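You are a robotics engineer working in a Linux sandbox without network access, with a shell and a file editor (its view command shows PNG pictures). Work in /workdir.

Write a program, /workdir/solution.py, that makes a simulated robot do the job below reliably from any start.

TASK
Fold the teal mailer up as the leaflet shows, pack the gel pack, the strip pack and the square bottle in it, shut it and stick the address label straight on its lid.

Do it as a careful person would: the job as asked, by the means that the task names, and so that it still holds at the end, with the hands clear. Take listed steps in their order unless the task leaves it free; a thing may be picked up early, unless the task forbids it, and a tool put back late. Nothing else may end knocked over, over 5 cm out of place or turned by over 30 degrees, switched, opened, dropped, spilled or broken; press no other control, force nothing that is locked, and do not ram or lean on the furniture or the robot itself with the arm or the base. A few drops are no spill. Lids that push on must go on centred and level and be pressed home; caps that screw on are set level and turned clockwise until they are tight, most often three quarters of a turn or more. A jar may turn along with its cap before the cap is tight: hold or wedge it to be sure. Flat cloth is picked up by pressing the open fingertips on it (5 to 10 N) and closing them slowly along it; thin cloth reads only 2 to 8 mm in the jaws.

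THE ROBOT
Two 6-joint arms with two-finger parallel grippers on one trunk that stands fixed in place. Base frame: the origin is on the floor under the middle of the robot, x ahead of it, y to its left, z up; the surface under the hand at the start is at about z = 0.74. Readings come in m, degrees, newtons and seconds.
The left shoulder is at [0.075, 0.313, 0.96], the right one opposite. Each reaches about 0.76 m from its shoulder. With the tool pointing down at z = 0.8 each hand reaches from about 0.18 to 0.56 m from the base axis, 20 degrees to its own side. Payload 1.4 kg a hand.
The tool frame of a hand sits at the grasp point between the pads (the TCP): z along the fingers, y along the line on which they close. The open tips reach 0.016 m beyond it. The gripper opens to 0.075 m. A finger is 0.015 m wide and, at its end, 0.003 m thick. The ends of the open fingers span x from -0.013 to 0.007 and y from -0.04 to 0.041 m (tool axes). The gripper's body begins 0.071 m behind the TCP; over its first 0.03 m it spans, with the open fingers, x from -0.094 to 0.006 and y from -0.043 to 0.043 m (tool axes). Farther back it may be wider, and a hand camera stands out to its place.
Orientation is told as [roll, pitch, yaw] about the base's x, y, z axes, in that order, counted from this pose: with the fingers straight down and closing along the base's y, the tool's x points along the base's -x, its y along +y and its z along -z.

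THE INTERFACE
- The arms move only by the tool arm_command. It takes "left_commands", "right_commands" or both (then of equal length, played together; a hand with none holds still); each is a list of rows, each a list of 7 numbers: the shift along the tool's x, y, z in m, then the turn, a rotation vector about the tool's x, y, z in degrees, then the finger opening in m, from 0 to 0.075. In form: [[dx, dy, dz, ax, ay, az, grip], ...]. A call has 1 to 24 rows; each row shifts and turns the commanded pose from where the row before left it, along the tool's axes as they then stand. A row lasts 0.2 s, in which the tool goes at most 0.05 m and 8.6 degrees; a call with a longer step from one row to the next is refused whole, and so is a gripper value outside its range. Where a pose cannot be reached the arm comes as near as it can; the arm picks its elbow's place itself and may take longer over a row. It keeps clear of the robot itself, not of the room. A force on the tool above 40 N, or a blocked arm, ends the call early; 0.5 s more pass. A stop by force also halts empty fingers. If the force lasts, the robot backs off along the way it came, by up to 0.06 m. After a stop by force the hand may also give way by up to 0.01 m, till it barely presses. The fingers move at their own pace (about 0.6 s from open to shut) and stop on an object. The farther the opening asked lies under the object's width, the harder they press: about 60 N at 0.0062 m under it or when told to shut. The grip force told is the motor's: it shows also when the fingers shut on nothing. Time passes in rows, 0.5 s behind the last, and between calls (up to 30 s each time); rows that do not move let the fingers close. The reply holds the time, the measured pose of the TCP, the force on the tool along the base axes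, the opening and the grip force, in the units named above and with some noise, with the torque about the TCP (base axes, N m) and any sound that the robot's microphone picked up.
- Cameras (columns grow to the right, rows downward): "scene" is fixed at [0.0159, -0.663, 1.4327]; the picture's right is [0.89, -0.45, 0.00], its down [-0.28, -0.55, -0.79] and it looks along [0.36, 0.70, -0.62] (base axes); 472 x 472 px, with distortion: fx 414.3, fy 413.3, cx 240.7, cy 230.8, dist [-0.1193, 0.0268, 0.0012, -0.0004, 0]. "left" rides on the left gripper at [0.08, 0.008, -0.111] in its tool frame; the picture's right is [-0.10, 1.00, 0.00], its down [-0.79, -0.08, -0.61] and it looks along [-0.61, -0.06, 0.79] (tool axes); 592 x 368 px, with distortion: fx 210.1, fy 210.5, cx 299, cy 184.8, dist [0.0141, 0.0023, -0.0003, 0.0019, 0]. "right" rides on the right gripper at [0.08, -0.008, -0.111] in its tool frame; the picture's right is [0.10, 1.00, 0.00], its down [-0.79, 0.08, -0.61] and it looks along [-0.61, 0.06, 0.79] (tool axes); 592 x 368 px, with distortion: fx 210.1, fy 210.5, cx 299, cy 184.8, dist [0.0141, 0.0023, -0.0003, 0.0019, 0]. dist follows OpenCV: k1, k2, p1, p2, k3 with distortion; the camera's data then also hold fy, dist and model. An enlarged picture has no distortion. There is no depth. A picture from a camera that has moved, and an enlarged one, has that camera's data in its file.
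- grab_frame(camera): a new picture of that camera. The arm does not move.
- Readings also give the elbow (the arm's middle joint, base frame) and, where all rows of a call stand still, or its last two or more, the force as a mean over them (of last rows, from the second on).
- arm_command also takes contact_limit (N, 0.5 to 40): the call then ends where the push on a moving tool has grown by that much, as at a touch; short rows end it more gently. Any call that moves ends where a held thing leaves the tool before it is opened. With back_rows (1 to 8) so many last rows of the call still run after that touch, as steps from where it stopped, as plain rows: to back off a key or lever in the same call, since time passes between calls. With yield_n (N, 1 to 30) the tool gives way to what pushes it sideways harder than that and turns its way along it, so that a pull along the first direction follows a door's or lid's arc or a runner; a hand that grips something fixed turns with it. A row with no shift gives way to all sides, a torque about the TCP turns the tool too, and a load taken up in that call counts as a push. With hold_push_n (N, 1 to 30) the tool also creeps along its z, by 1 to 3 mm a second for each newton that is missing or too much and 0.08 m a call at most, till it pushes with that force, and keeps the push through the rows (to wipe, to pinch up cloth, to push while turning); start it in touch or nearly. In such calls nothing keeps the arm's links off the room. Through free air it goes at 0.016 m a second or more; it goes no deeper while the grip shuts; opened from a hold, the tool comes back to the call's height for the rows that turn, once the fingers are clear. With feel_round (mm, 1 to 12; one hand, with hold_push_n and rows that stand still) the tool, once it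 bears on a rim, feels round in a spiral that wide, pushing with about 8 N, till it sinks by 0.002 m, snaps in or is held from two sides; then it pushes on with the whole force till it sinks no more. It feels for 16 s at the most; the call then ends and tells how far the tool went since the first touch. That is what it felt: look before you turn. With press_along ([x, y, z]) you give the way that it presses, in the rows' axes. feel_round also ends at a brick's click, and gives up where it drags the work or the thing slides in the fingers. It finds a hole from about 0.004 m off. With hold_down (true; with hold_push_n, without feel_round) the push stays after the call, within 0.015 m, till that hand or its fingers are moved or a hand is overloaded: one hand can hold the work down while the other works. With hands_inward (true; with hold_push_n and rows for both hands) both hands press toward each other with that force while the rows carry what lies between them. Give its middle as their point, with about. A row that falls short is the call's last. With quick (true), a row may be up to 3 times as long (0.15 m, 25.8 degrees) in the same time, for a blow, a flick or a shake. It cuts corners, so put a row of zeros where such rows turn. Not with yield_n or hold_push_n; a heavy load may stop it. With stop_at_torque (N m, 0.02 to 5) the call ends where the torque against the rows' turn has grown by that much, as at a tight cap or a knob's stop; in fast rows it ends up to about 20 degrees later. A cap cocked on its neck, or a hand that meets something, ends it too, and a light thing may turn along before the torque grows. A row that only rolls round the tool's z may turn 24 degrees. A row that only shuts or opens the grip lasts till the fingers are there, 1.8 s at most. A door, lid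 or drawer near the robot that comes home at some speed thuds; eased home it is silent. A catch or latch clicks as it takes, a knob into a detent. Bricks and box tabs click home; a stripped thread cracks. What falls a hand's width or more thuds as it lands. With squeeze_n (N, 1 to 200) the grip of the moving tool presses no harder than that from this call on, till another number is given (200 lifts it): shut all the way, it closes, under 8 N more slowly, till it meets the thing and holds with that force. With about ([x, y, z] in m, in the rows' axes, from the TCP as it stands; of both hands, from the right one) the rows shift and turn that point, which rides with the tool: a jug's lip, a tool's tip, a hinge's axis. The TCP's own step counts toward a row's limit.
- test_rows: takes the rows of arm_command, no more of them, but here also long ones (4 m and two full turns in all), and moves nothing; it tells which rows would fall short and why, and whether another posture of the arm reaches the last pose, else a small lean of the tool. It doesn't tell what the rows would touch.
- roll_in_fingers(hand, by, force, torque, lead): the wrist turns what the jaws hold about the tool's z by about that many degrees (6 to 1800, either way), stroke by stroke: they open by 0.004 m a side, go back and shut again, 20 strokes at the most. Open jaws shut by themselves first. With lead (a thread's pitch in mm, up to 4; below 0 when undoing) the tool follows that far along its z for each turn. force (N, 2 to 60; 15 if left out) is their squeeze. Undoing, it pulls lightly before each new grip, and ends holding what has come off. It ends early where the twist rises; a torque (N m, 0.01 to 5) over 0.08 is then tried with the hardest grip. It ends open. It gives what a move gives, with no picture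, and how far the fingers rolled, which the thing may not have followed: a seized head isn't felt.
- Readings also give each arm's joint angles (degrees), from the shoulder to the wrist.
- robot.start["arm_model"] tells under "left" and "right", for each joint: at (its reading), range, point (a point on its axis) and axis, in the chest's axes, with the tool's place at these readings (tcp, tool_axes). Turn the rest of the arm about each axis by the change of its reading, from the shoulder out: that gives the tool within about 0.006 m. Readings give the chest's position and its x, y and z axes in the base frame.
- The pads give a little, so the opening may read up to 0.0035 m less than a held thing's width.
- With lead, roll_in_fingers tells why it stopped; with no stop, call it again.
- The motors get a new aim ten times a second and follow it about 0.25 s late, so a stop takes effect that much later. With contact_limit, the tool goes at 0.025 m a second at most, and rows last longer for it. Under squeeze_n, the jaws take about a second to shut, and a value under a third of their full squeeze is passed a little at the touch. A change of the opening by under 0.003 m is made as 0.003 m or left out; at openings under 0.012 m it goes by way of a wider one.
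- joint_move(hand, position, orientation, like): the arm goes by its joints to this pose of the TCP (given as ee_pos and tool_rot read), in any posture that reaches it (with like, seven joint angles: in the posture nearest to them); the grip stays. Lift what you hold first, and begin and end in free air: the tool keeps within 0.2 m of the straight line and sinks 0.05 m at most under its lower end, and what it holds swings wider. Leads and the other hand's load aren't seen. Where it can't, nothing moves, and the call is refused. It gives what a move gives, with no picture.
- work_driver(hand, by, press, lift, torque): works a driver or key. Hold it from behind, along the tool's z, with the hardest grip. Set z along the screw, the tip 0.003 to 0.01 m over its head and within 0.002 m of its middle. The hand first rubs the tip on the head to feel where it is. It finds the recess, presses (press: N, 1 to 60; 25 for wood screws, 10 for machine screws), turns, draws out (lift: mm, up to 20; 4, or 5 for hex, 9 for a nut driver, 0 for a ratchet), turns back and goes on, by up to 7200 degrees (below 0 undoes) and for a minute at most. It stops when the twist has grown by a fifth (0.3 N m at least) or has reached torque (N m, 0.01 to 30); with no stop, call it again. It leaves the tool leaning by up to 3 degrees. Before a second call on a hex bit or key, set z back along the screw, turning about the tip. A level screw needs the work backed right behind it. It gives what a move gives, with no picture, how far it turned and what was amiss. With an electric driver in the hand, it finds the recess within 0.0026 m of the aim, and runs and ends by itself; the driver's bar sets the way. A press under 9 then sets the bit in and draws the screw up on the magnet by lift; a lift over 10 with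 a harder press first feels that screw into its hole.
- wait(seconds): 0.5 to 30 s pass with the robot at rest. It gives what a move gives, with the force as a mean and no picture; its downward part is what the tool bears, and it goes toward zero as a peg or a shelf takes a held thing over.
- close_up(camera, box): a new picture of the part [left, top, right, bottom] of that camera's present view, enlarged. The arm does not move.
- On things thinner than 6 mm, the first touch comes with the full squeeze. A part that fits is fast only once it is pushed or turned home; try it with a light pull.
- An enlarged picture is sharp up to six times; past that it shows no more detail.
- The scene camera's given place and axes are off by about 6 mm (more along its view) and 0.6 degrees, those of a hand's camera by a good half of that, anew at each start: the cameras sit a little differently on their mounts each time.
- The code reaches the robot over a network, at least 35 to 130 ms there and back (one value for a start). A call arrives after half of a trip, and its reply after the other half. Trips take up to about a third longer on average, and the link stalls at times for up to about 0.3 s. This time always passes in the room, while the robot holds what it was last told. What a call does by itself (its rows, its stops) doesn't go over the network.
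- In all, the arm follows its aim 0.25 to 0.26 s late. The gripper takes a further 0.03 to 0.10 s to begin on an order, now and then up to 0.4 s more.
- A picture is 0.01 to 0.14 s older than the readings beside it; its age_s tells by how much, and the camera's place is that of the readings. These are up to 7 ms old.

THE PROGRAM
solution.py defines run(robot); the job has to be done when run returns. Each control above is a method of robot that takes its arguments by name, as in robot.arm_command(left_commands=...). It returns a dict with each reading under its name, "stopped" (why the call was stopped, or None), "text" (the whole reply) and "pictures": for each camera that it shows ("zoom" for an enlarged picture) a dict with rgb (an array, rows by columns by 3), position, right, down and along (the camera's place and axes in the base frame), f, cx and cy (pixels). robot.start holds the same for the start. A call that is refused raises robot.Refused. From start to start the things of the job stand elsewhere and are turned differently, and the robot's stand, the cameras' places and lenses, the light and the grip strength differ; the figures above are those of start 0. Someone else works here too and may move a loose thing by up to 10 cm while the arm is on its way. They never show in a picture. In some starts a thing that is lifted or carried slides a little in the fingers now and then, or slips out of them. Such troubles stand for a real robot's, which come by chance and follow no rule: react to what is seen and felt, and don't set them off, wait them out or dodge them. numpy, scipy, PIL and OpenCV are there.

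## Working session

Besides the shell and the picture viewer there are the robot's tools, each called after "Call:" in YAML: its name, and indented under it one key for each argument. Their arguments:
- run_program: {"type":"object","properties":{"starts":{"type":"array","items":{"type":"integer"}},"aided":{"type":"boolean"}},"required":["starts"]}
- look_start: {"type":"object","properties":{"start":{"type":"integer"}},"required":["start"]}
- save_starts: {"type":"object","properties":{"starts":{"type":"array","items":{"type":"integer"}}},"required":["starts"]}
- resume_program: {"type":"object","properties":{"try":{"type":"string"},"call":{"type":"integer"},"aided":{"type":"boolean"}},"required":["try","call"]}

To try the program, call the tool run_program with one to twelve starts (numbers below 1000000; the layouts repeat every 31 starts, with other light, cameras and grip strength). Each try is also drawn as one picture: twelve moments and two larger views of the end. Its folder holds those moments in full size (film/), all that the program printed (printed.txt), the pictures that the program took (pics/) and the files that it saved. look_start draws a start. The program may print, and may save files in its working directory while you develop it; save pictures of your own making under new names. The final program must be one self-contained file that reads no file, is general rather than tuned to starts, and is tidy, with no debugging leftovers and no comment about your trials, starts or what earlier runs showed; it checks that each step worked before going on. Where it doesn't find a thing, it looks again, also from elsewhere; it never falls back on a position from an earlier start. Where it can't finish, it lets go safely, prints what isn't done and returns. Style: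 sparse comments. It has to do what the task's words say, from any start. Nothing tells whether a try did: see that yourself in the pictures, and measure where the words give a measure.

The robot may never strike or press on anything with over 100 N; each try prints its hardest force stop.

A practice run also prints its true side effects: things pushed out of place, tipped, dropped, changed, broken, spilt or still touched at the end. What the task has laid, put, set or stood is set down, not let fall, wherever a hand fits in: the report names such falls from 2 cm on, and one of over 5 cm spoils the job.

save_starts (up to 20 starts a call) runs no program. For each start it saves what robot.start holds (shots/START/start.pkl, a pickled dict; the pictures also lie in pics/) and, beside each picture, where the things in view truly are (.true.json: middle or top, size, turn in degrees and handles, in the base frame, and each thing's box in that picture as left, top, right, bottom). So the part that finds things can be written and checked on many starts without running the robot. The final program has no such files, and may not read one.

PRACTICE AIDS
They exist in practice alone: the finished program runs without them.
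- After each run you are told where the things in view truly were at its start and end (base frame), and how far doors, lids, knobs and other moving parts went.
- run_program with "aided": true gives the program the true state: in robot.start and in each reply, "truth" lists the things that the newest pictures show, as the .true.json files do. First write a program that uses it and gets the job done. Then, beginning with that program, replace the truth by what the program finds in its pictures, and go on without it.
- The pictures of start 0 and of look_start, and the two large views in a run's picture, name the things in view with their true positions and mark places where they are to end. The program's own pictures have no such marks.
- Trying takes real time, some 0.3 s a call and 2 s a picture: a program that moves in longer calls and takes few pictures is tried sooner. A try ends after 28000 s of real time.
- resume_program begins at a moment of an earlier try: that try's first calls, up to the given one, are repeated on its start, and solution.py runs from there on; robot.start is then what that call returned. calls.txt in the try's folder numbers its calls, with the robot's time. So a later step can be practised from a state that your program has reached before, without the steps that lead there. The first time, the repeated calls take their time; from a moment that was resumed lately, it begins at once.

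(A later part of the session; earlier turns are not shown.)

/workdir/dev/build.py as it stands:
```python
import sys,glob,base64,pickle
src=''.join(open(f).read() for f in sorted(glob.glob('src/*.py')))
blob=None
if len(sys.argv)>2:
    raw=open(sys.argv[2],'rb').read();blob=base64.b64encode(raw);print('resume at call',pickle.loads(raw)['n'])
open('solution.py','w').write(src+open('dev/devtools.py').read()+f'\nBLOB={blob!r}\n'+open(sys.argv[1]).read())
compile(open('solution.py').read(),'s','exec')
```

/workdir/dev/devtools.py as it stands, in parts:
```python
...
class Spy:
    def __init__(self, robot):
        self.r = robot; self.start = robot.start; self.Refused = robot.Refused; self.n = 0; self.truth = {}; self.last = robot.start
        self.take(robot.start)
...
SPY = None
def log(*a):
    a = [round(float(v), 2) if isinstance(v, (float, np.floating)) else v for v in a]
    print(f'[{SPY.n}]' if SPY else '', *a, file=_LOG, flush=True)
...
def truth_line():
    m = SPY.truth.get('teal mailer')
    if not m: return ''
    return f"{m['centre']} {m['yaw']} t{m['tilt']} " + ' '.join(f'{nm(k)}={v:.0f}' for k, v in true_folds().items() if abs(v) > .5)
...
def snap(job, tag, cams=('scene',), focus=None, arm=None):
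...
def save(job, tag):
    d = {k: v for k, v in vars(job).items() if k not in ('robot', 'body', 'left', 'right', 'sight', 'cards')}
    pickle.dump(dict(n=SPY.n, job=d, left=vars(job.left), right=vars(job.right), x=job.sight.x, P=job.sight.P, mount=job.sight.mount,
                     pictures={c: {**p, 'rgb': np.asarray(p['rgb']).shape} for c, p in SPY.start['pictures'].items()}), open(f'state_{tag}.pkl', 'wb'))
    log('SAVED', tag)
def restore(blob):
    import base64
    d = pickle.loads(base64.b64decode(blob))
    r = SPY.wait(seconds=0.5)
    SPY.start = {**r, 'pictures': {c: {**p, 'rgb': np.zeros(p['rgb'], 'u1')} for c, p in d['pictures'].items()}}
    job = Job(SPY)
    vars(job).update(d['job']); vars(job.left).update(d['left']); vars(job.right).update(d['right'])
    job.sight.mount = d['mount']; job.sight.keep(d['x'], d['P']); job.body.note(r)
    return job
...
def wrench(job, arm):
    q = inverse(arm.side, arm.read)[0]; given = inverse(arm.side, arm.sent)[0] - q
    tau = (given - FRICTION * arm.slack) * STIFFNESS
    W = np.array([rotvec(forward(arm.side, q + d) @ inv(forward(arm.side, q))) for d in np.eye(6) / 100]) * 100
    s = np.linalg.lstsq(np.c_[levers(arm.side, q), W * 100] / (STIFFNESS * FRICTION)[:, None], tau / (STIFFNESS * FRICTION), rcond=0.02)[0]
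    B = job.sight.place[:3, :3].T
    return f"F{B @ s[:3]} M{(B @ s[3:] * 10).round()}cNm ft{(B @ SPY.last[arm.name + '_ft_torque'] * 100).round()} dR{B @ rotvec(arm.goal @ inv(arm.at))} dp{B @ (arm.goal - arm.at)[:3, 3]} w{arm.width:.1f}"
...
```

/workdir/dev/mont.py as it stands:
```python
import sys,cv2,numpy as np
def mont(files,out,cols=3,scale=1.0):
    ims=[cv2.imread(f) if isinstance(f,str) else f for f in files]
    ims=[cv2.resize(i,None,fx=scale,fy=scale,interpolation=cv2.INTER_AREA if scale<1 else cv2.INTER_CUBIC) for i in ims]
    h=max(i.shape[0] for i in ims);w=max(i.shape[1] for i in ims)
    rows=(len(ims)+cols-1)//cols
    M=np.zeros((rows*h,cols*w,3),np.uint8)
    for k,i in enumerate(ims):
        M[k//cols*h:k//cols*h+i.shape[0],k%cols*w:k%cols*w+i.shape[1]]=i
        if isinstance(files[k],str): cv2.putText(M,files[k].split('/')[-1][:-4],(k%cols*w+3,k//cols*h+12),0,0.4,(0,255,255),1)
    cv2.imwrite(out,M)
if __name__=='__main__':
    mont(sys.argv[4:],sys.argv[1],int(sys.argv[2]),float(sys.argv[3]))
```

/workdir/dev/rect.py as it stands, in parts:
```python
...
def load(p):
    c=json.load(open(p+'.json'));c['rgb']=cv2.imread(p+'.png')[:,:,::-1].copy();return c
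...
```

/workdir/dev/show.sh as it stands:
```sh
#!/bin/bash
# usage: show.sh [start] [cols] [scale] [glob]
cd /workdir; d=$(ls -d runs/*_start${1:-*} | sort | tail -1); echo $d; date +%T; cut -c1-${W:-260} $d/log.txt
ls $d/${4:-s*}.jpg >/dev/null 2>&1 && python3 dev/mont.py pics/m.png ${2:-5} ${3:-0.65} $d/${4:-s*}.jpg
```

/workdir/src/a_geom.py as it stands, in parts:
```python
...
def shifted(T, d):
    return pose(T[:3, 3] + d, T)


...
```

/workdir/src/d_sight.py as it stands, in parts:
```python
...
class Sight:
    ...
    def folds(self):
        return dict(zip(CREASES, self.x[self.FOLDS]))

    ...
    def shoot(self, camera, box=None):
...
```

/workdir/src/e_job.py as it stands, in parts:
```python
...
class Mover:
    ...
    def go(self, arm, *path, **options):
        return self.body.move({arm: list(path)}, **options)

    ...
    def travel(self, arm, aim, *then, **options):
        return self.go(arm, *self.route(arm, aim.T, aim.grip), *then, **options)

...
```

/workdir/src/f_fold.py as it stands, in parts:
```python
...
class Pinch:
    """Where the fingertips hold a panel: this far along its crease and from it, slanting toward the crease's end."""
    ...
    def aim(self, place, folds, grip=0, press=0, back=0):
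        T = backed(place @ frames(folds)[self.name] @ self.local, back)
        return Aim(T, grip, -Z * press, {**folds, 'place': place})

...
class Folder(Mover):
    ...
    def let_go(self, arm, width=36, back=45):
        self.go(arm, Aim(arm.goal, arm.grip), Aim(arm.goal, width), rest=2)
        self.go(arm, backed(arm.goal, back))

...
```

Call:
resume_program:
  try: "030_start6"
  call: 24
  aided: true

```text
start 6: the program ran to its end; ended at 131 s after 40 calls; force stops 0; side effects: wj mailer left side is still touched; wj mailer left roll is still touched; picture: runs/043_start6/film.png
truly, at the start (base frame, m): teal mailer middle [0.43, -0.059, 0.741], turned -93.0 degrees; gel pack middle [0.517, 0.254, 0.748], turned 119.0 degrees; teal mailer inside top [0.434, -0.059, 0.743], turned -93.0 degrees; strip pack middle [0.413, 0.264, 0.748], turned 61.0 degrees; square bottle middle [0.606, 0.359, 0.755], turned 9.0 degrees; address label middle [0.503, -0.371, 0.815], turned -95.0 degrees; teal mailer right front ear middle [0.343, -0.173, 0.741], turned to -0.0 degrees (shut 90.0, open 0.0); teal mailer front wall middle [0.348, -0.055, 0.741], turned to -0.0 degrees (shut 90.0, open 0.0); teal mailer right outer wall middle [0.424, -0.186, 0.741], turned to -0.0 degrees (shut 90.0, open 0.0); teal mailer right wall top middle [0.422, -0.218, 0.741], turned to 0.0 degrees (shut 90.0, open 0.0); teal mailer right inner wall middle [0.421, -0.25, 0.741], turned to 0.0 degrees (shut 90.0, open 0.0); teal mailer left front ear middle [0.354, 0.064, 0.741], turned to -0.0 degrees (shut 90.0, open 0.0); teal mailer right back ear middle [0.506, -0.181, 0.741], turned to 0.0 degrees (shut 90.0, open 0.0); teal mailer back wall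 middle [0.513, -0.063, 0.741], turned to -0.0 degrees (shut 90.0, open 0.0); teal mailer left outer wall middle [0.436, 0.069, 0.741], turned to -0.0 degrees (shut 90.0, open 0.0); teal mailer left wall top middle [0.438, 0.101, 0.741], turned to 0.0 degrees (shut 90.0, open 0.0)
truly, at the end (base frame, m): teal mailer middle [0.466, -0.064, 0.742], turned -39.0 degrees; gel pack middle [0.517, 0.254, 0.748], turned 119.0 degrees; teal mailer inside top [0.469, -0.06, 0.743], turned -39.0 degrees; strip pack middle [0.413, 0.264, 0.748], turned 61.0 degrees; square bottle middle [0.606, 0.359, 0.755], turned 9.0 degrees; address label middle [0.503, -0.371, 0.815], turned -95.0 degrees; teal mailer left wall top middle [0.342, 0.037, 0.741], turned to 0.2 degrees (shut 90.0, open 0.0); teal mailer left inner wall middle [0.318, 0.058, 0.742], turned to -0.0 degrees (shut 90.0, open 0.0); teal mailer left outer wall middle [0.368, 0.017, 0.741], turned to -0.0 degrees (shut 90.0, open 0.0); teal mailer left back ear middle [0.426, 0.075, 0.742], turned to 0.4 degrees (shut 90.0, open 0.0); teal mailer left front ear middle [0.334, -0.044, 0.768], turned to -30.5 degrees (shut 90.0, open 0.0); teal mailer left lid wing middle [0.487, 0.133, 0.742], turned to 1.1 degrees (shut 90.0, open 0.0); teal mailer back wall middle [0.519, 0.001, 0.742], turned to -0.0 degrees (shut 90.0, open 0.0); teal mailer front wall middle [0.431, -0.107, 0.77], turned to 85.0 degrees (shut 90.0, open 0.0); teal mailer lid middle [0.57, 0.064, 0.742], turned to 0.0 degrees (shut 90.0, open 0.0); teal mailer tuck flap middle [0.619, 0.124, 0.742], turned to 0.1 degrees (shut 90.0, open 0.0)
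truly, parts that move: teal mailer right front ear turns from 90 (shut) to 0 (open) degrees: -0 at the start, -55.4 to -0 on the way, -18 at the end; teal mailer front wall turns from 90 (shut) to 0 (open) degrees: -0 at the start, -0 to 155.4 on the way, 85 at the end; teal mailer right outer wall turns from 90 (shut) to 0 (open) degrees: -0 at the start, -0 to 0.3 on the way, 0.1 at the end; teal mailer right wall top turns from 90 (shut) to 0 (open) degrees: 0 at the start, -0.1 to 0 on the way, 0 at the end; teal mailer right inner wall turns from 90 (shut) to 0 (open) degrees: 0 at the start, 0 to 0 on the way, -0 at the end; teal mailer left front ear turns from 90 (shut) to 0 (open) degrees: -0 at the start, -55.4 to -0 on the way, -30.5 at the end; teal mailer right back ear turns from 90 (shut) to 0 (open) degrees: 0 at the start, 0 to 0.2 on the way, 0.2 at the end; teal mailer back wall turns from 90 (shut) to 0 (open) degrees: -0 at the start, -0.1 to 1.3 on the way, -0 at the end
EXC
```

```bash
cd /workdir; dev/show.sh 6 4 0.7
```

```text
runs/043_start6
22:42:25
[2] {'gel pack': array([517., 254., 748.]), 'strip pack': array([413., 264., 748.]), 'square bottle': array([606., 359., 755.]), 'feeder': array([ 527.9, -373.2,  778. ])}
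[2] plan cranking [  1. -33. -12. 450. -43. -42.] [ 9. 17. 27. 50. 50. 50.] 0.05
[7] look 0.8 err [ 1.2  3.7 -0. ] 0.2 front=71(-1)
[7] pinch -39.43 39.33 -11.35
[10] over [0.456, -0.034, 0.741] -43.0 t0 front=146 feL=-16 feR=-16 | l at [-43.3  -9.8  18.3] goal [-39.4 -18.1  17.5] F [  2.8  -1.3 -15. ] w 3.4
[18] look 0.64 err [ 3.6  2.6 -0. ] -0.0 feR=-30(+31) feL=-30(+31) front=85(+0)
[18] SAVED front
[18] plan folding [  1.  47.  11.  29. -63.] [21.  5. 18.  0. 31. 50.] 4.15
[24] shown [0.446, -0.04, 0.742] -42.0 t1 front=57 feR=-9 wL=1 feL=-30 | l at [-147.1  160.1   92.2] goal [-147.5  160.7   90.8] F [ 0.1 -0.6 -0.4] w 56.1
[26] taken [0.446, -0.04, 0.742] -42.0 t1 front=57 feR=-9 wL=1 | l at [-70.1 124.2  78.4] goal [-72.  124.6  75.8] F [0.7 0.  0.3] w 0.0
[28] up [0.448, -0.042, 0.742] -42.0 t0 front=85 feR=-18 feL=-30 wL=1 | l at [-152.4   34.7    4.2] goal [-72.   39.1  86.2] F [ 0.2 -0.6 -3.3] w 0.0
[33] alone [0.448, -0.042, 0.742] -42.0 t0 feL=-30 wL=1 front=85 | l at [-152.5   34.5    4.1] goal [-72.   39.1  86.2] F [ 0.4 -0.6 -3.7] w 0.0
[35] b115 [0.452, -0.053, 0.742] -40.0 t0 feL=-30 wL=1 front=85 | l at [-139.9    7.9    3.3] goal [-72.   17.7  79.4] F [ 2.2 -0.7 -6.8] w 0.0
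[37] b130 [0.461, -0.058, 0.742] -39.0 t0 feL=-30 wL=1 front=85 | l at [-130.7    5.     2.6] goal [-72.    0.7  68.9] F [ 2.9 -0.5 -7.8] w 0.0
[39] b145 [0.466, -0.063, 0.742] -39.0 t0 feL=-30 wL=1 front=85 | l at [-124.     3.9    1.9] goal [-72.  -11.5  56.2] F [ 2.8 -0.5 -9.1] w 0.0
[40]    ! arm_command  ["left hand out of reach, approached as far as the arm can: row 1 (row 1: the arm would meet the robot's body; short by 0.006 m and 3.0 degrees)"]
[40] Traceback (most recent call last):
  File "solution.py", line 1120, in run
    experiment(restore(BLOB) if BLOB else Job(SPY))
    ~~~~~~~~~~^^^^^^^^^^^^^^^^^^^^^^^^^^^^^^^^^^^^^
  File "solution.py", line 1163, in experiment
    job.fold_back(); save(job, 'back')
    ~~~~~~~~~~~~~^^
  File "solution.py", line 1038, in fold_back
    self.go(left, aim, speed=80, rest=1)
    ~~~~~~~^^^^^^^^^^^^^^^^^^^^^^^^^^^^^
  File "solution.py", line 771, in go
    return self.body.move({arm: list(path)}, **options)
           ~~~~~~~~~~~~~~^^^^^^^^^^^^^^^^^^^^^^^^^^^^^^
  File "solution.py", line 250, in move
    raise Failure('a hand cannot reach far enough')
<run_path>.Failure: a hand cannot reach far enough

[40] real 167.68 cpu 6.99
```

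View /workdir/pics/m.png

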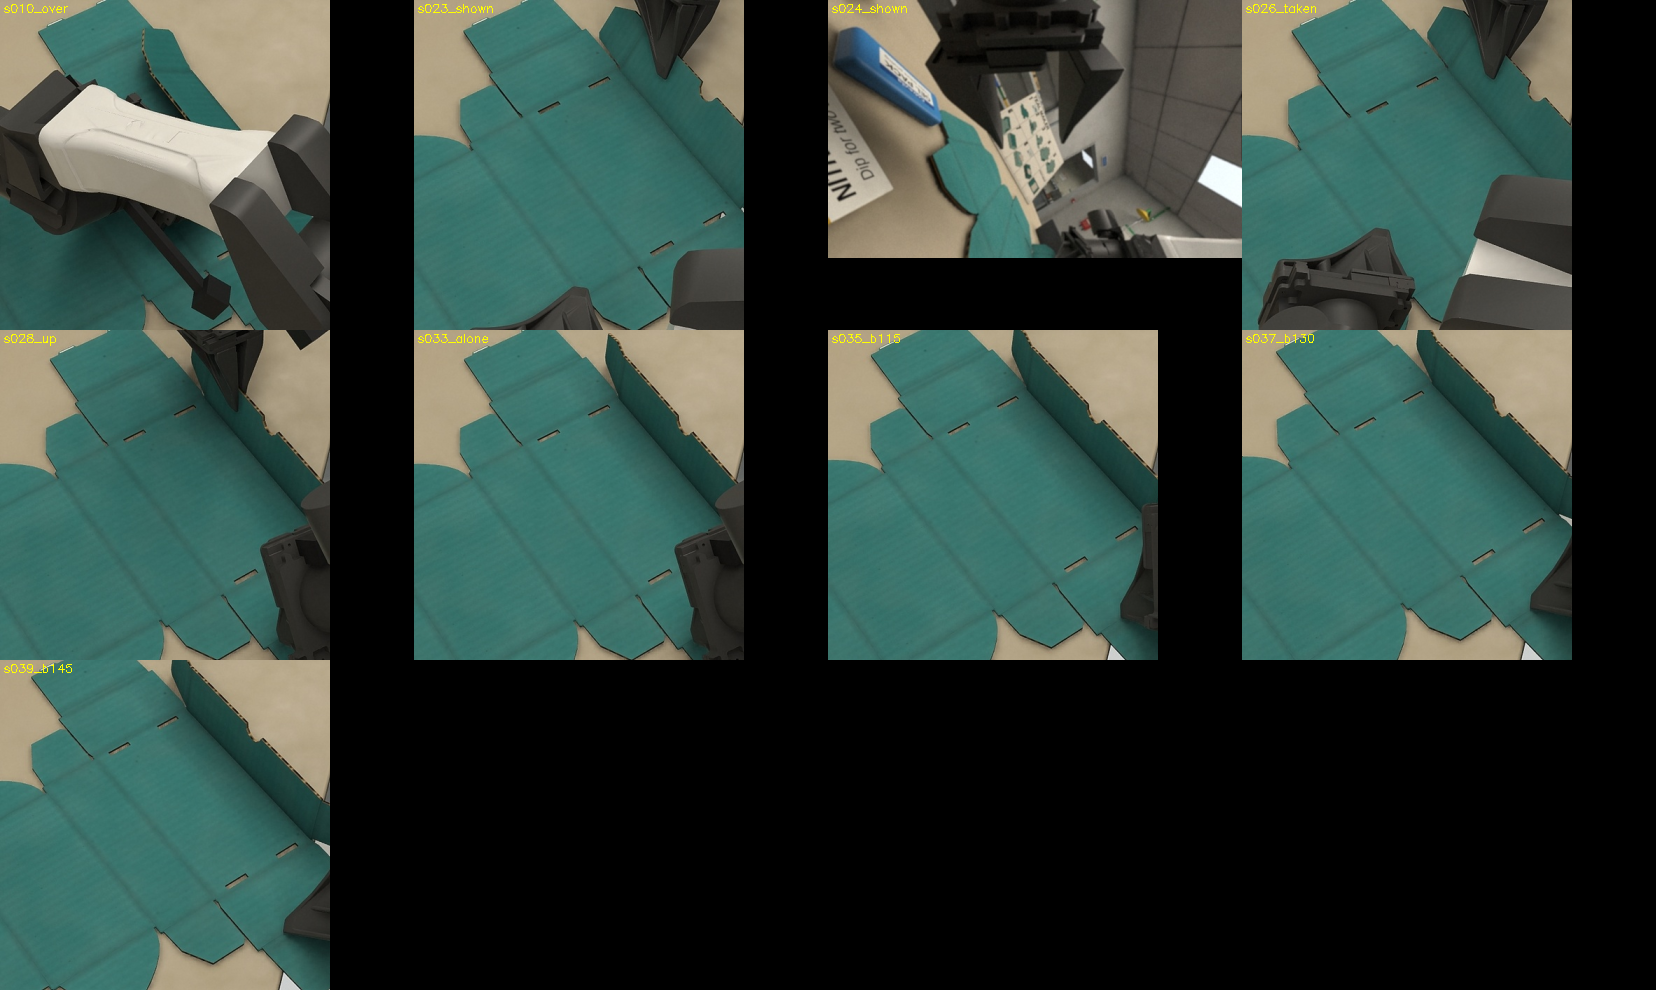

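```bash
cd /workdir; cat > exp/e29.py <<'EOF'
def experiment(job):
    R=job.right;S=job.sight;pl=S.place;front=S.folds['front']
    wall=Pinch('front',1,47,30,11)
    job.travel(R,wall.aim(pl,{'front':front},40,back=50),wall.aim(pl,{'front':front},40))
    job.go(R,wall.aim(pl,{'front':front}),rest=3)
    for w,lift in ((70,5),(55,5),(45,10),(35,15),(25,25),(25,60),(40,60),(55,60),(70,60),(85,60),(85,0)):
        job.go(R,wall.aim(shifted(pl,Z*lift),{'front':w}),rest=2)
        if (w,lift) in ((25,60),(55,60),(85,60)): snap(job,f'w{w}')
        else: S.shoot('scene')
        t=SPY.truth
        log(w,lift,truth_line(),[t['teal mailer '+k]['centre'][2] for k in ('back wall','lid','tuck flap')],wrench(job,R)[:60])
    job.let_go(R);S.shoot('scene');log(truth_line())
EOF
python3 dev/build.py exp/e29.py runs/043_start6/state_front.pkl
```

```text
resume at call 18
```

Call:
resume_program:
  try: "043_start6"
  call: 18
  aided: true

```text
start 6: the program ran to its end; ended at 29 s after 2 calls; force stops 0; side effects: wj mailer is still touched; picture: runs/044_start6/film.png
truly, at the start (base frame, m): teal mailer middle [0.43, -0.059, 0.741], turned -93.0 degrees; gel pack middle [0.517, 0.254, 0.748], turned 119.0 degrees; teal mailer inside top [0.434, -0.059, 0.743], turned -93.0 degrees; strip pack middle [0.413, 0.264, 0.748], turned 61.0 degrees; square bottle middle [0.606, 0.359, 0.755], turned 9.0 degrees; address label middle [0.503, -0.371, 0.815], turned -95.0 degrees; teal mailer right front ear middle [0.343, -0.173, 0.741], turned to -0.0 degrees (shut 90.0, open 0.0); teal mailer front wall middle [0.348, -0.055, 0.741], turned to -0.0 degrees (shut 90.0, open 0.0); teal mailer right outer wall middle [0.424, -0.186, 0.741],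 turned to -0.0 degrees (shut 90.0, open 0.0); teal mailer right wall top middle [0.422, -0.218, 0.741], turned to 0.0 degrees (shut 90.0, open 0.0); teal mailer right inner wall middle [0.421, -0.25, 0.741], turned to 0.0 degrees (shut 90.0, open 0.0); teal mailer left front ear middle [0.354, 0.064, 0.741], turned to -0.0 degrees (shut 90.0, open 0.0); teal mailer right back ear middle [0.506, -0.181, 0.741], turned to 0.0 degrees (shut 90.0, open 0.0); teal mailer back wall middle [0.513, -0.063, 0.741], turned to -0.0 degrees (shut 90.0, open 0.0); teal mailer left outer wall middle [0.436, 0.069, 0.741], turned to -0.0 degrees (shut 90.0, open 0.0); teal mailer left wall top middle [0.438, 0.101, 0.741], turned to 0.0 degrees (shut 90.0, open 0.0)
truly, at the end (base frame, m): teal mailer middle [0.431, -0.055, 0.741], turned -93.0 degrees; gel pack middle [0.517, 0.254, 0.748], turned 119.0 degrees; teal mailer inside top [0.435, -0.055, 0.743], turned -93.0 degrees; strip pack middle [0.413, 0.264, 0.748], turned 61.0 degrees; square bottle middle [0.606, 0.359, 0.755], turned 9.0 degrees; address label middle [0.503, -0.371, 0.815], turned -95.0 degrees; teal mailer left outer wall middle [0.438, 0.072, 0.742], turned to 0.0 degrees (shut 90.0, open 0.0); teal mailer left back ear middle [0.519, 0.059, 0.742], turned to 0.0 degrees (shut 90.0, open 0.0); teal mailer left wall top middle [0.44, 0.104, 0.742], turned to 0.0 degrees (shut 90.0, open 0.0); teal mailer left inner wall middle [0.442, 0.136, 0.742], turned to 0.0 degrees (shut 90.0, open 0.0); teal mailer left front ear middle [0.356, 0.068, 0.742], turned to 0.0 degrees (shut 90.0, open 0.0); teal mailer back wall middle [0.514, -0.06, 0.742], turned to 0.0 degrees (shut 90.0, open 0.0); teal mailer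 left lid wing middle [0.602, 0.044, 0.742], turned to 0.0 degrees (shut 90.0, open 0.0); teal mailer front wall middle [0.349, -0.051, 0.742], turned to 0.0 degrees (shut 90.0, open 0.0); teal mailer lid middle [0.595, -0.064, 0.742], turned to -0.0 degrees (shut 90.0, open 0.0); teal mailer right back ear middle [0.506, -0.178, 0.742], turned to 0.0 degrees (shut 90.0, open 0.0)
truly, parts that move: teal mailer right front ear turns from 90 (shut) to 0 (open) degrees: -0 at the start, -0 to -0 on the way, -0 at the end; teal mailer front wall turns from 90 (shut) to 0 (open) degrees: -0 at the start, -0 to -0 on the way, 0 at the end; teal mailer right outer wall turns from 90 (shut) to 0 (open) degrees: -0 at the start, -0 to -0 on the way, -0 at the end; teal mailer right wall top turns from 90 (shut) to 0 (open) degrees: 0 at the start, 0 to 0 on the way, 0 at the end; teal mailer right inner wall turns from 90 (shut) to 0 (open) degrees: 0 at the start, 0 to 0 on the way, 0 at the end; teal mailer left front ear turns from 90 (shut) to 0 (open) degrees: -0 at the start, -0 to -0 on the way, 0 at the end; teal mailer right back ear turns from 90 (shut) to 0 (open) degrees: 0 at the start, 0 to 0 on the way, 0 at the end; teal mailer back wall turns from 90 (shut) to 0 (open) degrees: -0 at the start, -0 to -0 on the way, 0 at the end
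EXC
```

```bash
cd /workdir; dev/show.sh 6 4 0.7
```

```text
runs/044_start6
22:44:13
[2]    ! arm_command  ["right hand out of reach, approached as far as the arm can: row 12 (row 12: the arm can't take that pose from this posture; short by 0.013 m and 4.0 de"]
[2] Traceback (most recent call last):
  File "solution.py", line 1120, in run
    experiment(restore(BLOB) if BLOB else Job(SPY))
    ~~~~~~~~~~^^^^^^^^^^^^^^^^^^^^^^^^^^^^^^^^^^^^^
  File "solution.py", line 1162, in experiment
    job.travel(R,wall.aim(pl,{'front':front},40,back=50),wall.aim(pl,{'front':front},40))
    ~~~~~~~~~~^^^^^^^^^^^^^^^^^^^^^^^^^^^^^^^^^^^^^^^^^^^^^^^^^^^^^^^^^^^^^^^^^^^^^^^^^^^
  File "solution.py", line 875, in travel
    return self.go(arm, *self.route(arm, aim.T, aim.grip), *then, **options)
           ~~~~~~~^^^^^^^^^^^^^^^^^^^^^^^^^^^^^^^^^^^^^^^^^^^^^^^^^^^^^^^^^^
  File "solution.py", line 771, in go
    return self.body.move({arm: list(path)}, **options)
           ~~~~~~~~~~~~~~^^^^^^^^^^^^^^^^^^^^^^^^^^^^^^
  File "solution.py", line 250, in move
    raise Failure('a hand cannot reach far enough')
<run_path>.Failure: a hand cannot reach far enough

[2] real 2.64 cpu 0.81
```

```bash
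cd /workdir; wc -l runs/043_start6/calls.txt; sed -n '22,27p;40,44p' runs/043_start6/calls.txt | cut -c1-120
python3 - <<'EOF'
p='dev/devtools.py'; s=open(p).read()
s=s.replace("pickle.dump(dict(n=SPY.n,","pickle.dump(dict(n=SPY.n + SPY.base,").replace("self.n = 0; self.truth","self.n = 0; self.base = 0; self.truth")
s=s.replace("    r = SPY.wait(seconds=0.5)\n","    SPY.base = d['n']\n    r = SPY.wait(seconds=0.5)\n")
open(p,'w').write(s)
import pickle
d=pickle.load(open('runs/043_start6/state_front.pkl','rb'));d['n']=42;pickle.dump(d,open('runs/043_start6/state_front.pkl','wb'))
EOF
python3 dev/build.py exp/e29.py runs/043_start6/state_front.pkl
```

```text
64 runs/043_start6/calls.txt
22 31.5 s arm_command
23 31.5 s grab_frame
24 35.1 s arm_command
25 36.2 s wait
26 36.2 s grab_frame
27 40.6 s arm_command
40 93.5 s close_up
41 93.5 s grab_frame
42 93.6 s grab_frame
43 103.0 s arm_command
44 104.3 s arm_command
resume at call 42
```

Call:
resume_program:
  try: "043_start6"
  call: 42
  aided: true

```text
start 6: the program ran to its end; ended at 103 s after 5 calls; force stops 0; side effects: wj mailer front is still touched; picture: runs/045_start6/film.png
truly, at the start (base frame, m): teal mailer middle [0.43, -0.059, 0.741], turned -93.0 degrees; gel pack middle [0.517, 0.254, 0.748], turned 119.0 degrees; teal mailer inside top [0.434, -0.059, 0.743], turned -93.0 degrees; strip pack middle [0.413, 0.264, 0.748], turned 61.0 degrees; square bottle middle [0.606, 0.359, 0.755], turned 9.0 degrees; address label middle [0.503, -0.371, 0.815], turned -95.0 degrees; teal mailer right front ear middle [0.343, -0.173, 0.741], turned to -0.0 degrees (shut 90.0, open 0.0); teal mailer front wall middle [0.348, -0.055, 0.741], turned to -0.0 degrees (shut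 90.0, open 0.0); teal mailer right outer wall middle [0.424, -0.186, 0.741], turned to -0.0 degrees (shut 90.0, open 0.0); teal mailer right wall top middle [0.422, -0.218, 0.741], turned to 0.0 degrees (shut 90.0, open 0.0); teal mailer right inner wall middle [0.421, -0.25, 0.741], turned to 0.0 degrees (shut 90.0, open 0.0); teal mailer left front ear middle [0.354, 0.064, 0.741], turned to -0.0 degrees (shut 90.0, open 0.0); teal mailer right back ear middle [0.506, -0.181, 0.741], turned to 0.0 degrees (shut 90.0, open 0.0); teal mailer back wall middle [0.513, -0.063, 0.741], turned to -0.0 degrees (shut 90.0, open 0.0); teal mailer left outer wall middle [0.436, 0.069, 0.741], turned to -0.0 degrees (shut 90.0, open 0.0); teal mailer left wall top middle [0.438, 0.101, 0.741], turned to 0.0 degrees (shut 90.0, open 0.0)
truly, at the end (base frame, m): teal mailer middle [0.447, -0.041, 0.744], turned -42.0 degrees; gel pack middle [0.517, 0.254, 0.748], turned 119.0 degrees; teal mailer inside top [0.449, -0.038, 0.746], turned -42.0 degrees; strip pack middle [0.413, 0.264, 0.748], turned 61.0 degrees; square bottle middle [0.606, 0.359, 0.755], turned 9.0 degrees; teal mailer front wall middle [0.404, -0.088, 0.772], turned to 70.1 degrees (shut 90.0, open 0.0); teal mailer right front ear middle [0.484, -0.173, 0.767], turned to -27.7 degrees (shut 90.0, open 0.0); teal mailer right outer wall middle [0.542, -0.126, 0.744], turned to 0.1 degrees (shut 90.0, open 0.0); teal mailer right wall top middle [0.566, -0.148, 0.744], turned to 0.0 degrees (shut 90.0, open 0.0); teal mailer right inner wall middle [0.589, -0.169, 0.744], turned to -0.0 degrees (shut 90.0, open 0.0); teal mailer back wall middle [0.502, 0.021, 0.743], turned to -0.0 degrees (shut 90.0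, open 0.0); teal mailer left front ear middle [0.311, -0.019, 0.767], turned to -30.5 degrees (shut 90.0, open 0.0); teal mailer right back ear middle [0.59, -0.06, 0.743], turned to 0.2 degrees (shut 90.0, open 0.0); teal mailer left outer wall middle [0.352, 0.044, 0.745], turned to 0.0 degrees (shut 90.0, open 0.0); teal mailer left wall top middle [0.328, 0.066, 0.745], turned to 0.0 degrees (shut 90.0, open 0.0); teal mailer left back ear middle [0.413, 0.099, 0.744], turned to 0.4 degrees (shut 90.0, open 0.0)
truly, parts that move: teal mailer right front ear turns from 90 (shut) to 0 (open) degrees: -0 at the start, -55.4 to -0 on the way, -27.7 at the end; teal mailer front wall turns from 90 (shut) to 0 (open) degrees: -0 at the start, -0 to 155.4 on the way, 70.1 at the end; teal mailer right outer wall turns from 90 (shut) to 0 (open) degrees: -0 at the start, -0 to 0.3 on the way, 0.1 at the end; teal mailer right wall top turns from 90 (shut) to 0 (open) degrees: 0 at the start, -0.1 to 0 on the way, 0 at the end; teal mailer right inner wall turns from 90 (shut) to 0 (open) degrees: 0 at the start, 0 to 0 on the way, -0 at the end; teal mailer left front ear turns from 90 (shut) to 0 (open) degrees: -0 at the start, -55.4 to -0 on the way, -30.5 at the end; teal mailer right back ear turns from 90 (shut) to 0 (open) degrees: 0 at the start, 0 to 0.2 on the way, 0.2 at the end; teal mailer back wall turns from 90 (shut) to 0 (open) degrees: -0 at the start, -0 to 1.3 on the way, -0 at the end
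EXC
```

```bash
cd /workdir; dev/show.sh 6 4 0.7
```

```text
runs/045_start6
22:46:48
[5] Traceback (most recent call last):
  File "solution.py", line 1121, in run
    experiment(restore(BLOB) if BLOB else Job(SPY))
    ~~~~~~~~~~^^^^^^^^^^^^^^^^^^^^^^^^^^^^^^^^^^^^^
  File "solution.py", line 1170, in experiment
    log(w,lift,truth_line(),[t['teal mailer '+k]['centre'][2] for k in ('back wall','lid','tuck flap')],wrench(job,R)[:60])
                             ~^^^^^^^^^^^^^^^^^^
KeyError: 'teal mailer lid'

[5] real 8.49 cpu 0.75
```

```bash
cd /workdir; sed -i "s/\[t\['teal mailer '+k\]\['centre'\]\[2\] for k in ('back wall','lid','tuck flap')\],//" exp/e29.py; python3 dev/build.py exp/e29.py runs/043_start6/state_front.pkl
```

```text
resume at call 42
```

Call:
resume_program:
  try: "043_start6"
  call: 42
  aided: true

```text
start 6: the program ran to its end; ended at 121 s after 28 calls; force stops 0; side effects: none; picture: runs/046_start6/film.png
truly, at the start (base frame, m): teal mailer middle [0.43, -0.059, 0.741], turned -93.0 degrees; gel pack middle [0.517, 0.254, 0.748], turned 119.0 degrees; teal mailer inside top [0.434, -0.059, 0.743], turned -93.0 degrees; strip pack middle [0.413, 0.264, 0.748], turned 61.0 degrees; square bottle middle [0.606, 0.359, 0.755], turned 9.0 degrees; address label middle [0.503, -0.371, 0.815], turned -95.0 degrees; teal mailer right front ear middle [0.343, -0.173, 0.741], turned to -0.0 degrees (shut 90.0, open 0.0); teal mailer front wall middle [0.348, -0.055, 0.741], turned to -0.0 degrees (shut 90.0, open 0.0); teal mailer right outer wall middle [0.424, -0.186, 0.741], turned to -0.0 degrees (shut 90.0, open 0.0); teal mailer right wall top middle [0.422, -0.218, 0.741], turned to 0.0 degrees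 (shut 90.0, open 0.0); teal mailer right inner wall middle [0.421, -0.25, 0.741], turned to 0.0 degrees (shut 90.0, open 0.0); teal mailer left front ear middle [0.354, 0.064, 0.741], turned to -0.0 degrees (shut 90.0, open 0.0); teal mailer right back ear middle [0.506, -0.181, 0.741], turned to 0.0 degrees (shut 90.0, open 0.0); teal mailer back wall middle [0.513, -0.063, 0.741], turned to -0.0 degrees (shut 90.0, open 0.0); teal mailer left outer wall middle [0.436, 0.069, 0.741], turned to -0.0 degrees (shut 90.0, open 0.0); teal mailer left wall top middle [0.438, 0.101, 0.741], turned to 0.0 degrees (shut 90.0, open 0.0)
truly, at the end (base frame, m): teal mailer middle [0.45, -0.04, 0.742], turned -42.0 degrees; gel pack middle [0.517, 0.254, 0.748], turned 119.0 degrees; teal mailer inside top [0.453, -0.037, 0.743], turned -42.0 degrees; strip pack middle [0.413, 0.264, 0.748], turned 61.0 degrees; square bottle middle [0.606, 0.359, 0.755], turned 9.0 degrees; address label middle [0.503, -0.371, 0.815], turned -95.0 degrees; teal mailer front wall middle [0.412, -0.082, 0.77], turned to 84.8 degrees (shut 90.0, open 0.0); teal mailer right front ear middle [0.492, -0.168, 0.768], turned to -23.5 degrees (shut 90.0, open 0.0); teal mailer right outer wall middle [0.544, -0.126, 0.742], turned to 0.1 degrees (shut 90.0, open 0.0); teal mailer right wall top middle [0.568, -0.148, 0.742], turned to 0.0 degrees (shut 90.0, open 0.0); teal mailer right inner wall middle [0.592, -0.169, 0.742], turned to -0.0 degrees (shut 90.0, open 0.0); teal mailer back wall middle [0.506, 0.021, 0.742], turned to -0.0 degrees (shut 90.0, open 0.0); teal mailer right back ear middle [0.593, -0.06, 0.742], turned to 0.2 degrees (shut 90.0, open 0.0); teal mailer left front ear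 middle [0.318, -0.013, 0.768], turned to -30.5 degrees (shut 90.0, open 0.0); teal mailer left outer wall middle [0.356, 0.045, 0.742], turned to 0.0 degrees (shut 90.0, open 0.0); teal mailer left wall top middle [0.332, 0.067, 0.742], turned to 0.0 degrees (shut 90.0, open 0.0)
truly, parts that move: teal mailer right front ear turns from 90 (shut) to 0 (open) degrees: -0 at the start, -30.5 to -0 on the way, -23.5 at the end; teal mailer front wall turns from 90 (shut) to 0 (open) degrees: -0 at the start, -0 to 84.8 on the way, 84.8 at the end; teal mailer right outer wall turns from 90 (shut) to 0 (open) degrees: -0 at the start, -0 to 0.1 on the way, 0.1 at the end; teal mailer right wall top turns from 90 (shut) to 0 (open) degrees: 0 at the start, 0 to 0 on the way, 0 at the end; teal mailer right inner wall turns from 90 (shut) to 0 (open) degrees: 0 at the start, 0 to 0 on the way, -0 at the end; teal mailer left front ear turns from 90 (shut) to 0 (open) degrees: -0 at the start, -30.5 to -0 on the way, -30.5 at the end; teal mailer right back ear turns from 90 (shut) to 0 (open) degrees: 0 at the start, 0 to 0.2 on the way, 0.2 at the end; teal mailer back wall turns from 90 (shut) to 0 (open) degrees: -0 at the start, -0 to -0 on the way, -0 at the end
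```

```bash
cd /workdir; dev/show.sh 6 4 0.7
```

```text
runs/046_start6
22:47:58
[5] 70 5 [0.447, -0.041, 0.744] -42.0 t1 front=70 feR=-29 feL=-30 F[-0.2  0.5 -0.3] M[ 2.  3. -3.]cNm ft[-10. -13.  -4.] dR[ 0
[7] 55 5 [0.446, -0.04, 0.744] -42.0 t1 front=57 feR=-13 feL=-30 F[2.3 1.7 0.7] M[-51.  51.  53.]cNm ft[-11. -11.  -5.] dR[ 0
[9] 45 10 [0.445, -0.04, 0.758] -42.0 t9 front=55 feR=-18 feL=-30 F[2.2 1.4 0.1] M[-31.  40.  60.]cNm ft[-12.  -6.  -3.] dR[0.
[11] 35 15 [0.444, -0.042, 0.771] -42.0 t19 front=55 feR=-21 feL=-30 F[ 0.5  0.7 -0.7] M[22. 16. 12.]cNm ft[-9. -7. -0.] dR[ 1.  
[13] 25 25 [0.442, -0.044, 0.788] -42.0 t29 front=55 feR=-24 feL=-30 F[ 0.5  1.  -1.1] M[43. 21.  7.]cNm ft[-11.  -2.  -3.] dR[ 1
[15] w25 [0.443, -0.044, 0.823] -42.0 t29 front=55 feR=-24 feL=-30 | 
[15] 25 60 [0.443, -0.044, 0.823] -42.0 t29 front=55 feR=-24 feL=-30 F[-0.3 -0.2  1. ] M[ 2. -5. -3.]cNm ft[-10.  -9.  -2.] dR[ 1
[17] 40 60 [0.445, -0.043, 0.81] -42.0 t14 front=55 feR=-24 feL=-30 F[3.2 2.  1.1] M[-63.  44.  93.]cNm ft[-6.  0. -3.] dR[ 0.8 
[19] w55 [0.448, -0.043, 0.798] -42.0 t1 front=55 feR=-24 feL=-30 | 
[19] 55 60 [0.448, -0.043, 0.798] -42.0 t1 front=55 feR=-24 feL=-30 F[ 0.9  1.  -0.6] M[-1. 31. 17.]cNm ft[-2. -3. -2.] dR[0.6 0
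[21] 70 60 [0.446, -0.044, 0.789] -42.0 t10 front=60 feR=-24 feL=-30 F[0.1 0.1 0.1] M[7. 8. 0.]cNm ft[-1. -1.  7.] dR[0.6 0.3 0. 
[23] w85 [0.447, -0.043, 0.79] -42.0 t11 front=75 feR=-24 feL=-30 | 
[23] 85 60 [0.447, -0.043, 0.79] -42.0 t11 front=75 feR=-24 feL=-30 F[-0.2  0.1  0.1] M[ 0.  1. -1.]cNm ft[0. 0. 0.] dR[ 0.1  0.
[25] 85 0 [0.45, -0.04, 0.742] -42.0 t0 front=85 feR=-24 feL=-30 F[ 0.2 -0.2 -0.6] M[ 6. 10. -1.]cNm ft[2. 2. 1.] dR[-0.2  0.
[28] [0.45, -0.04, 0.742] -42.0 t0 front=85 feR=-24 feL=-30
[28] real 41.33 cpu 1.21
```

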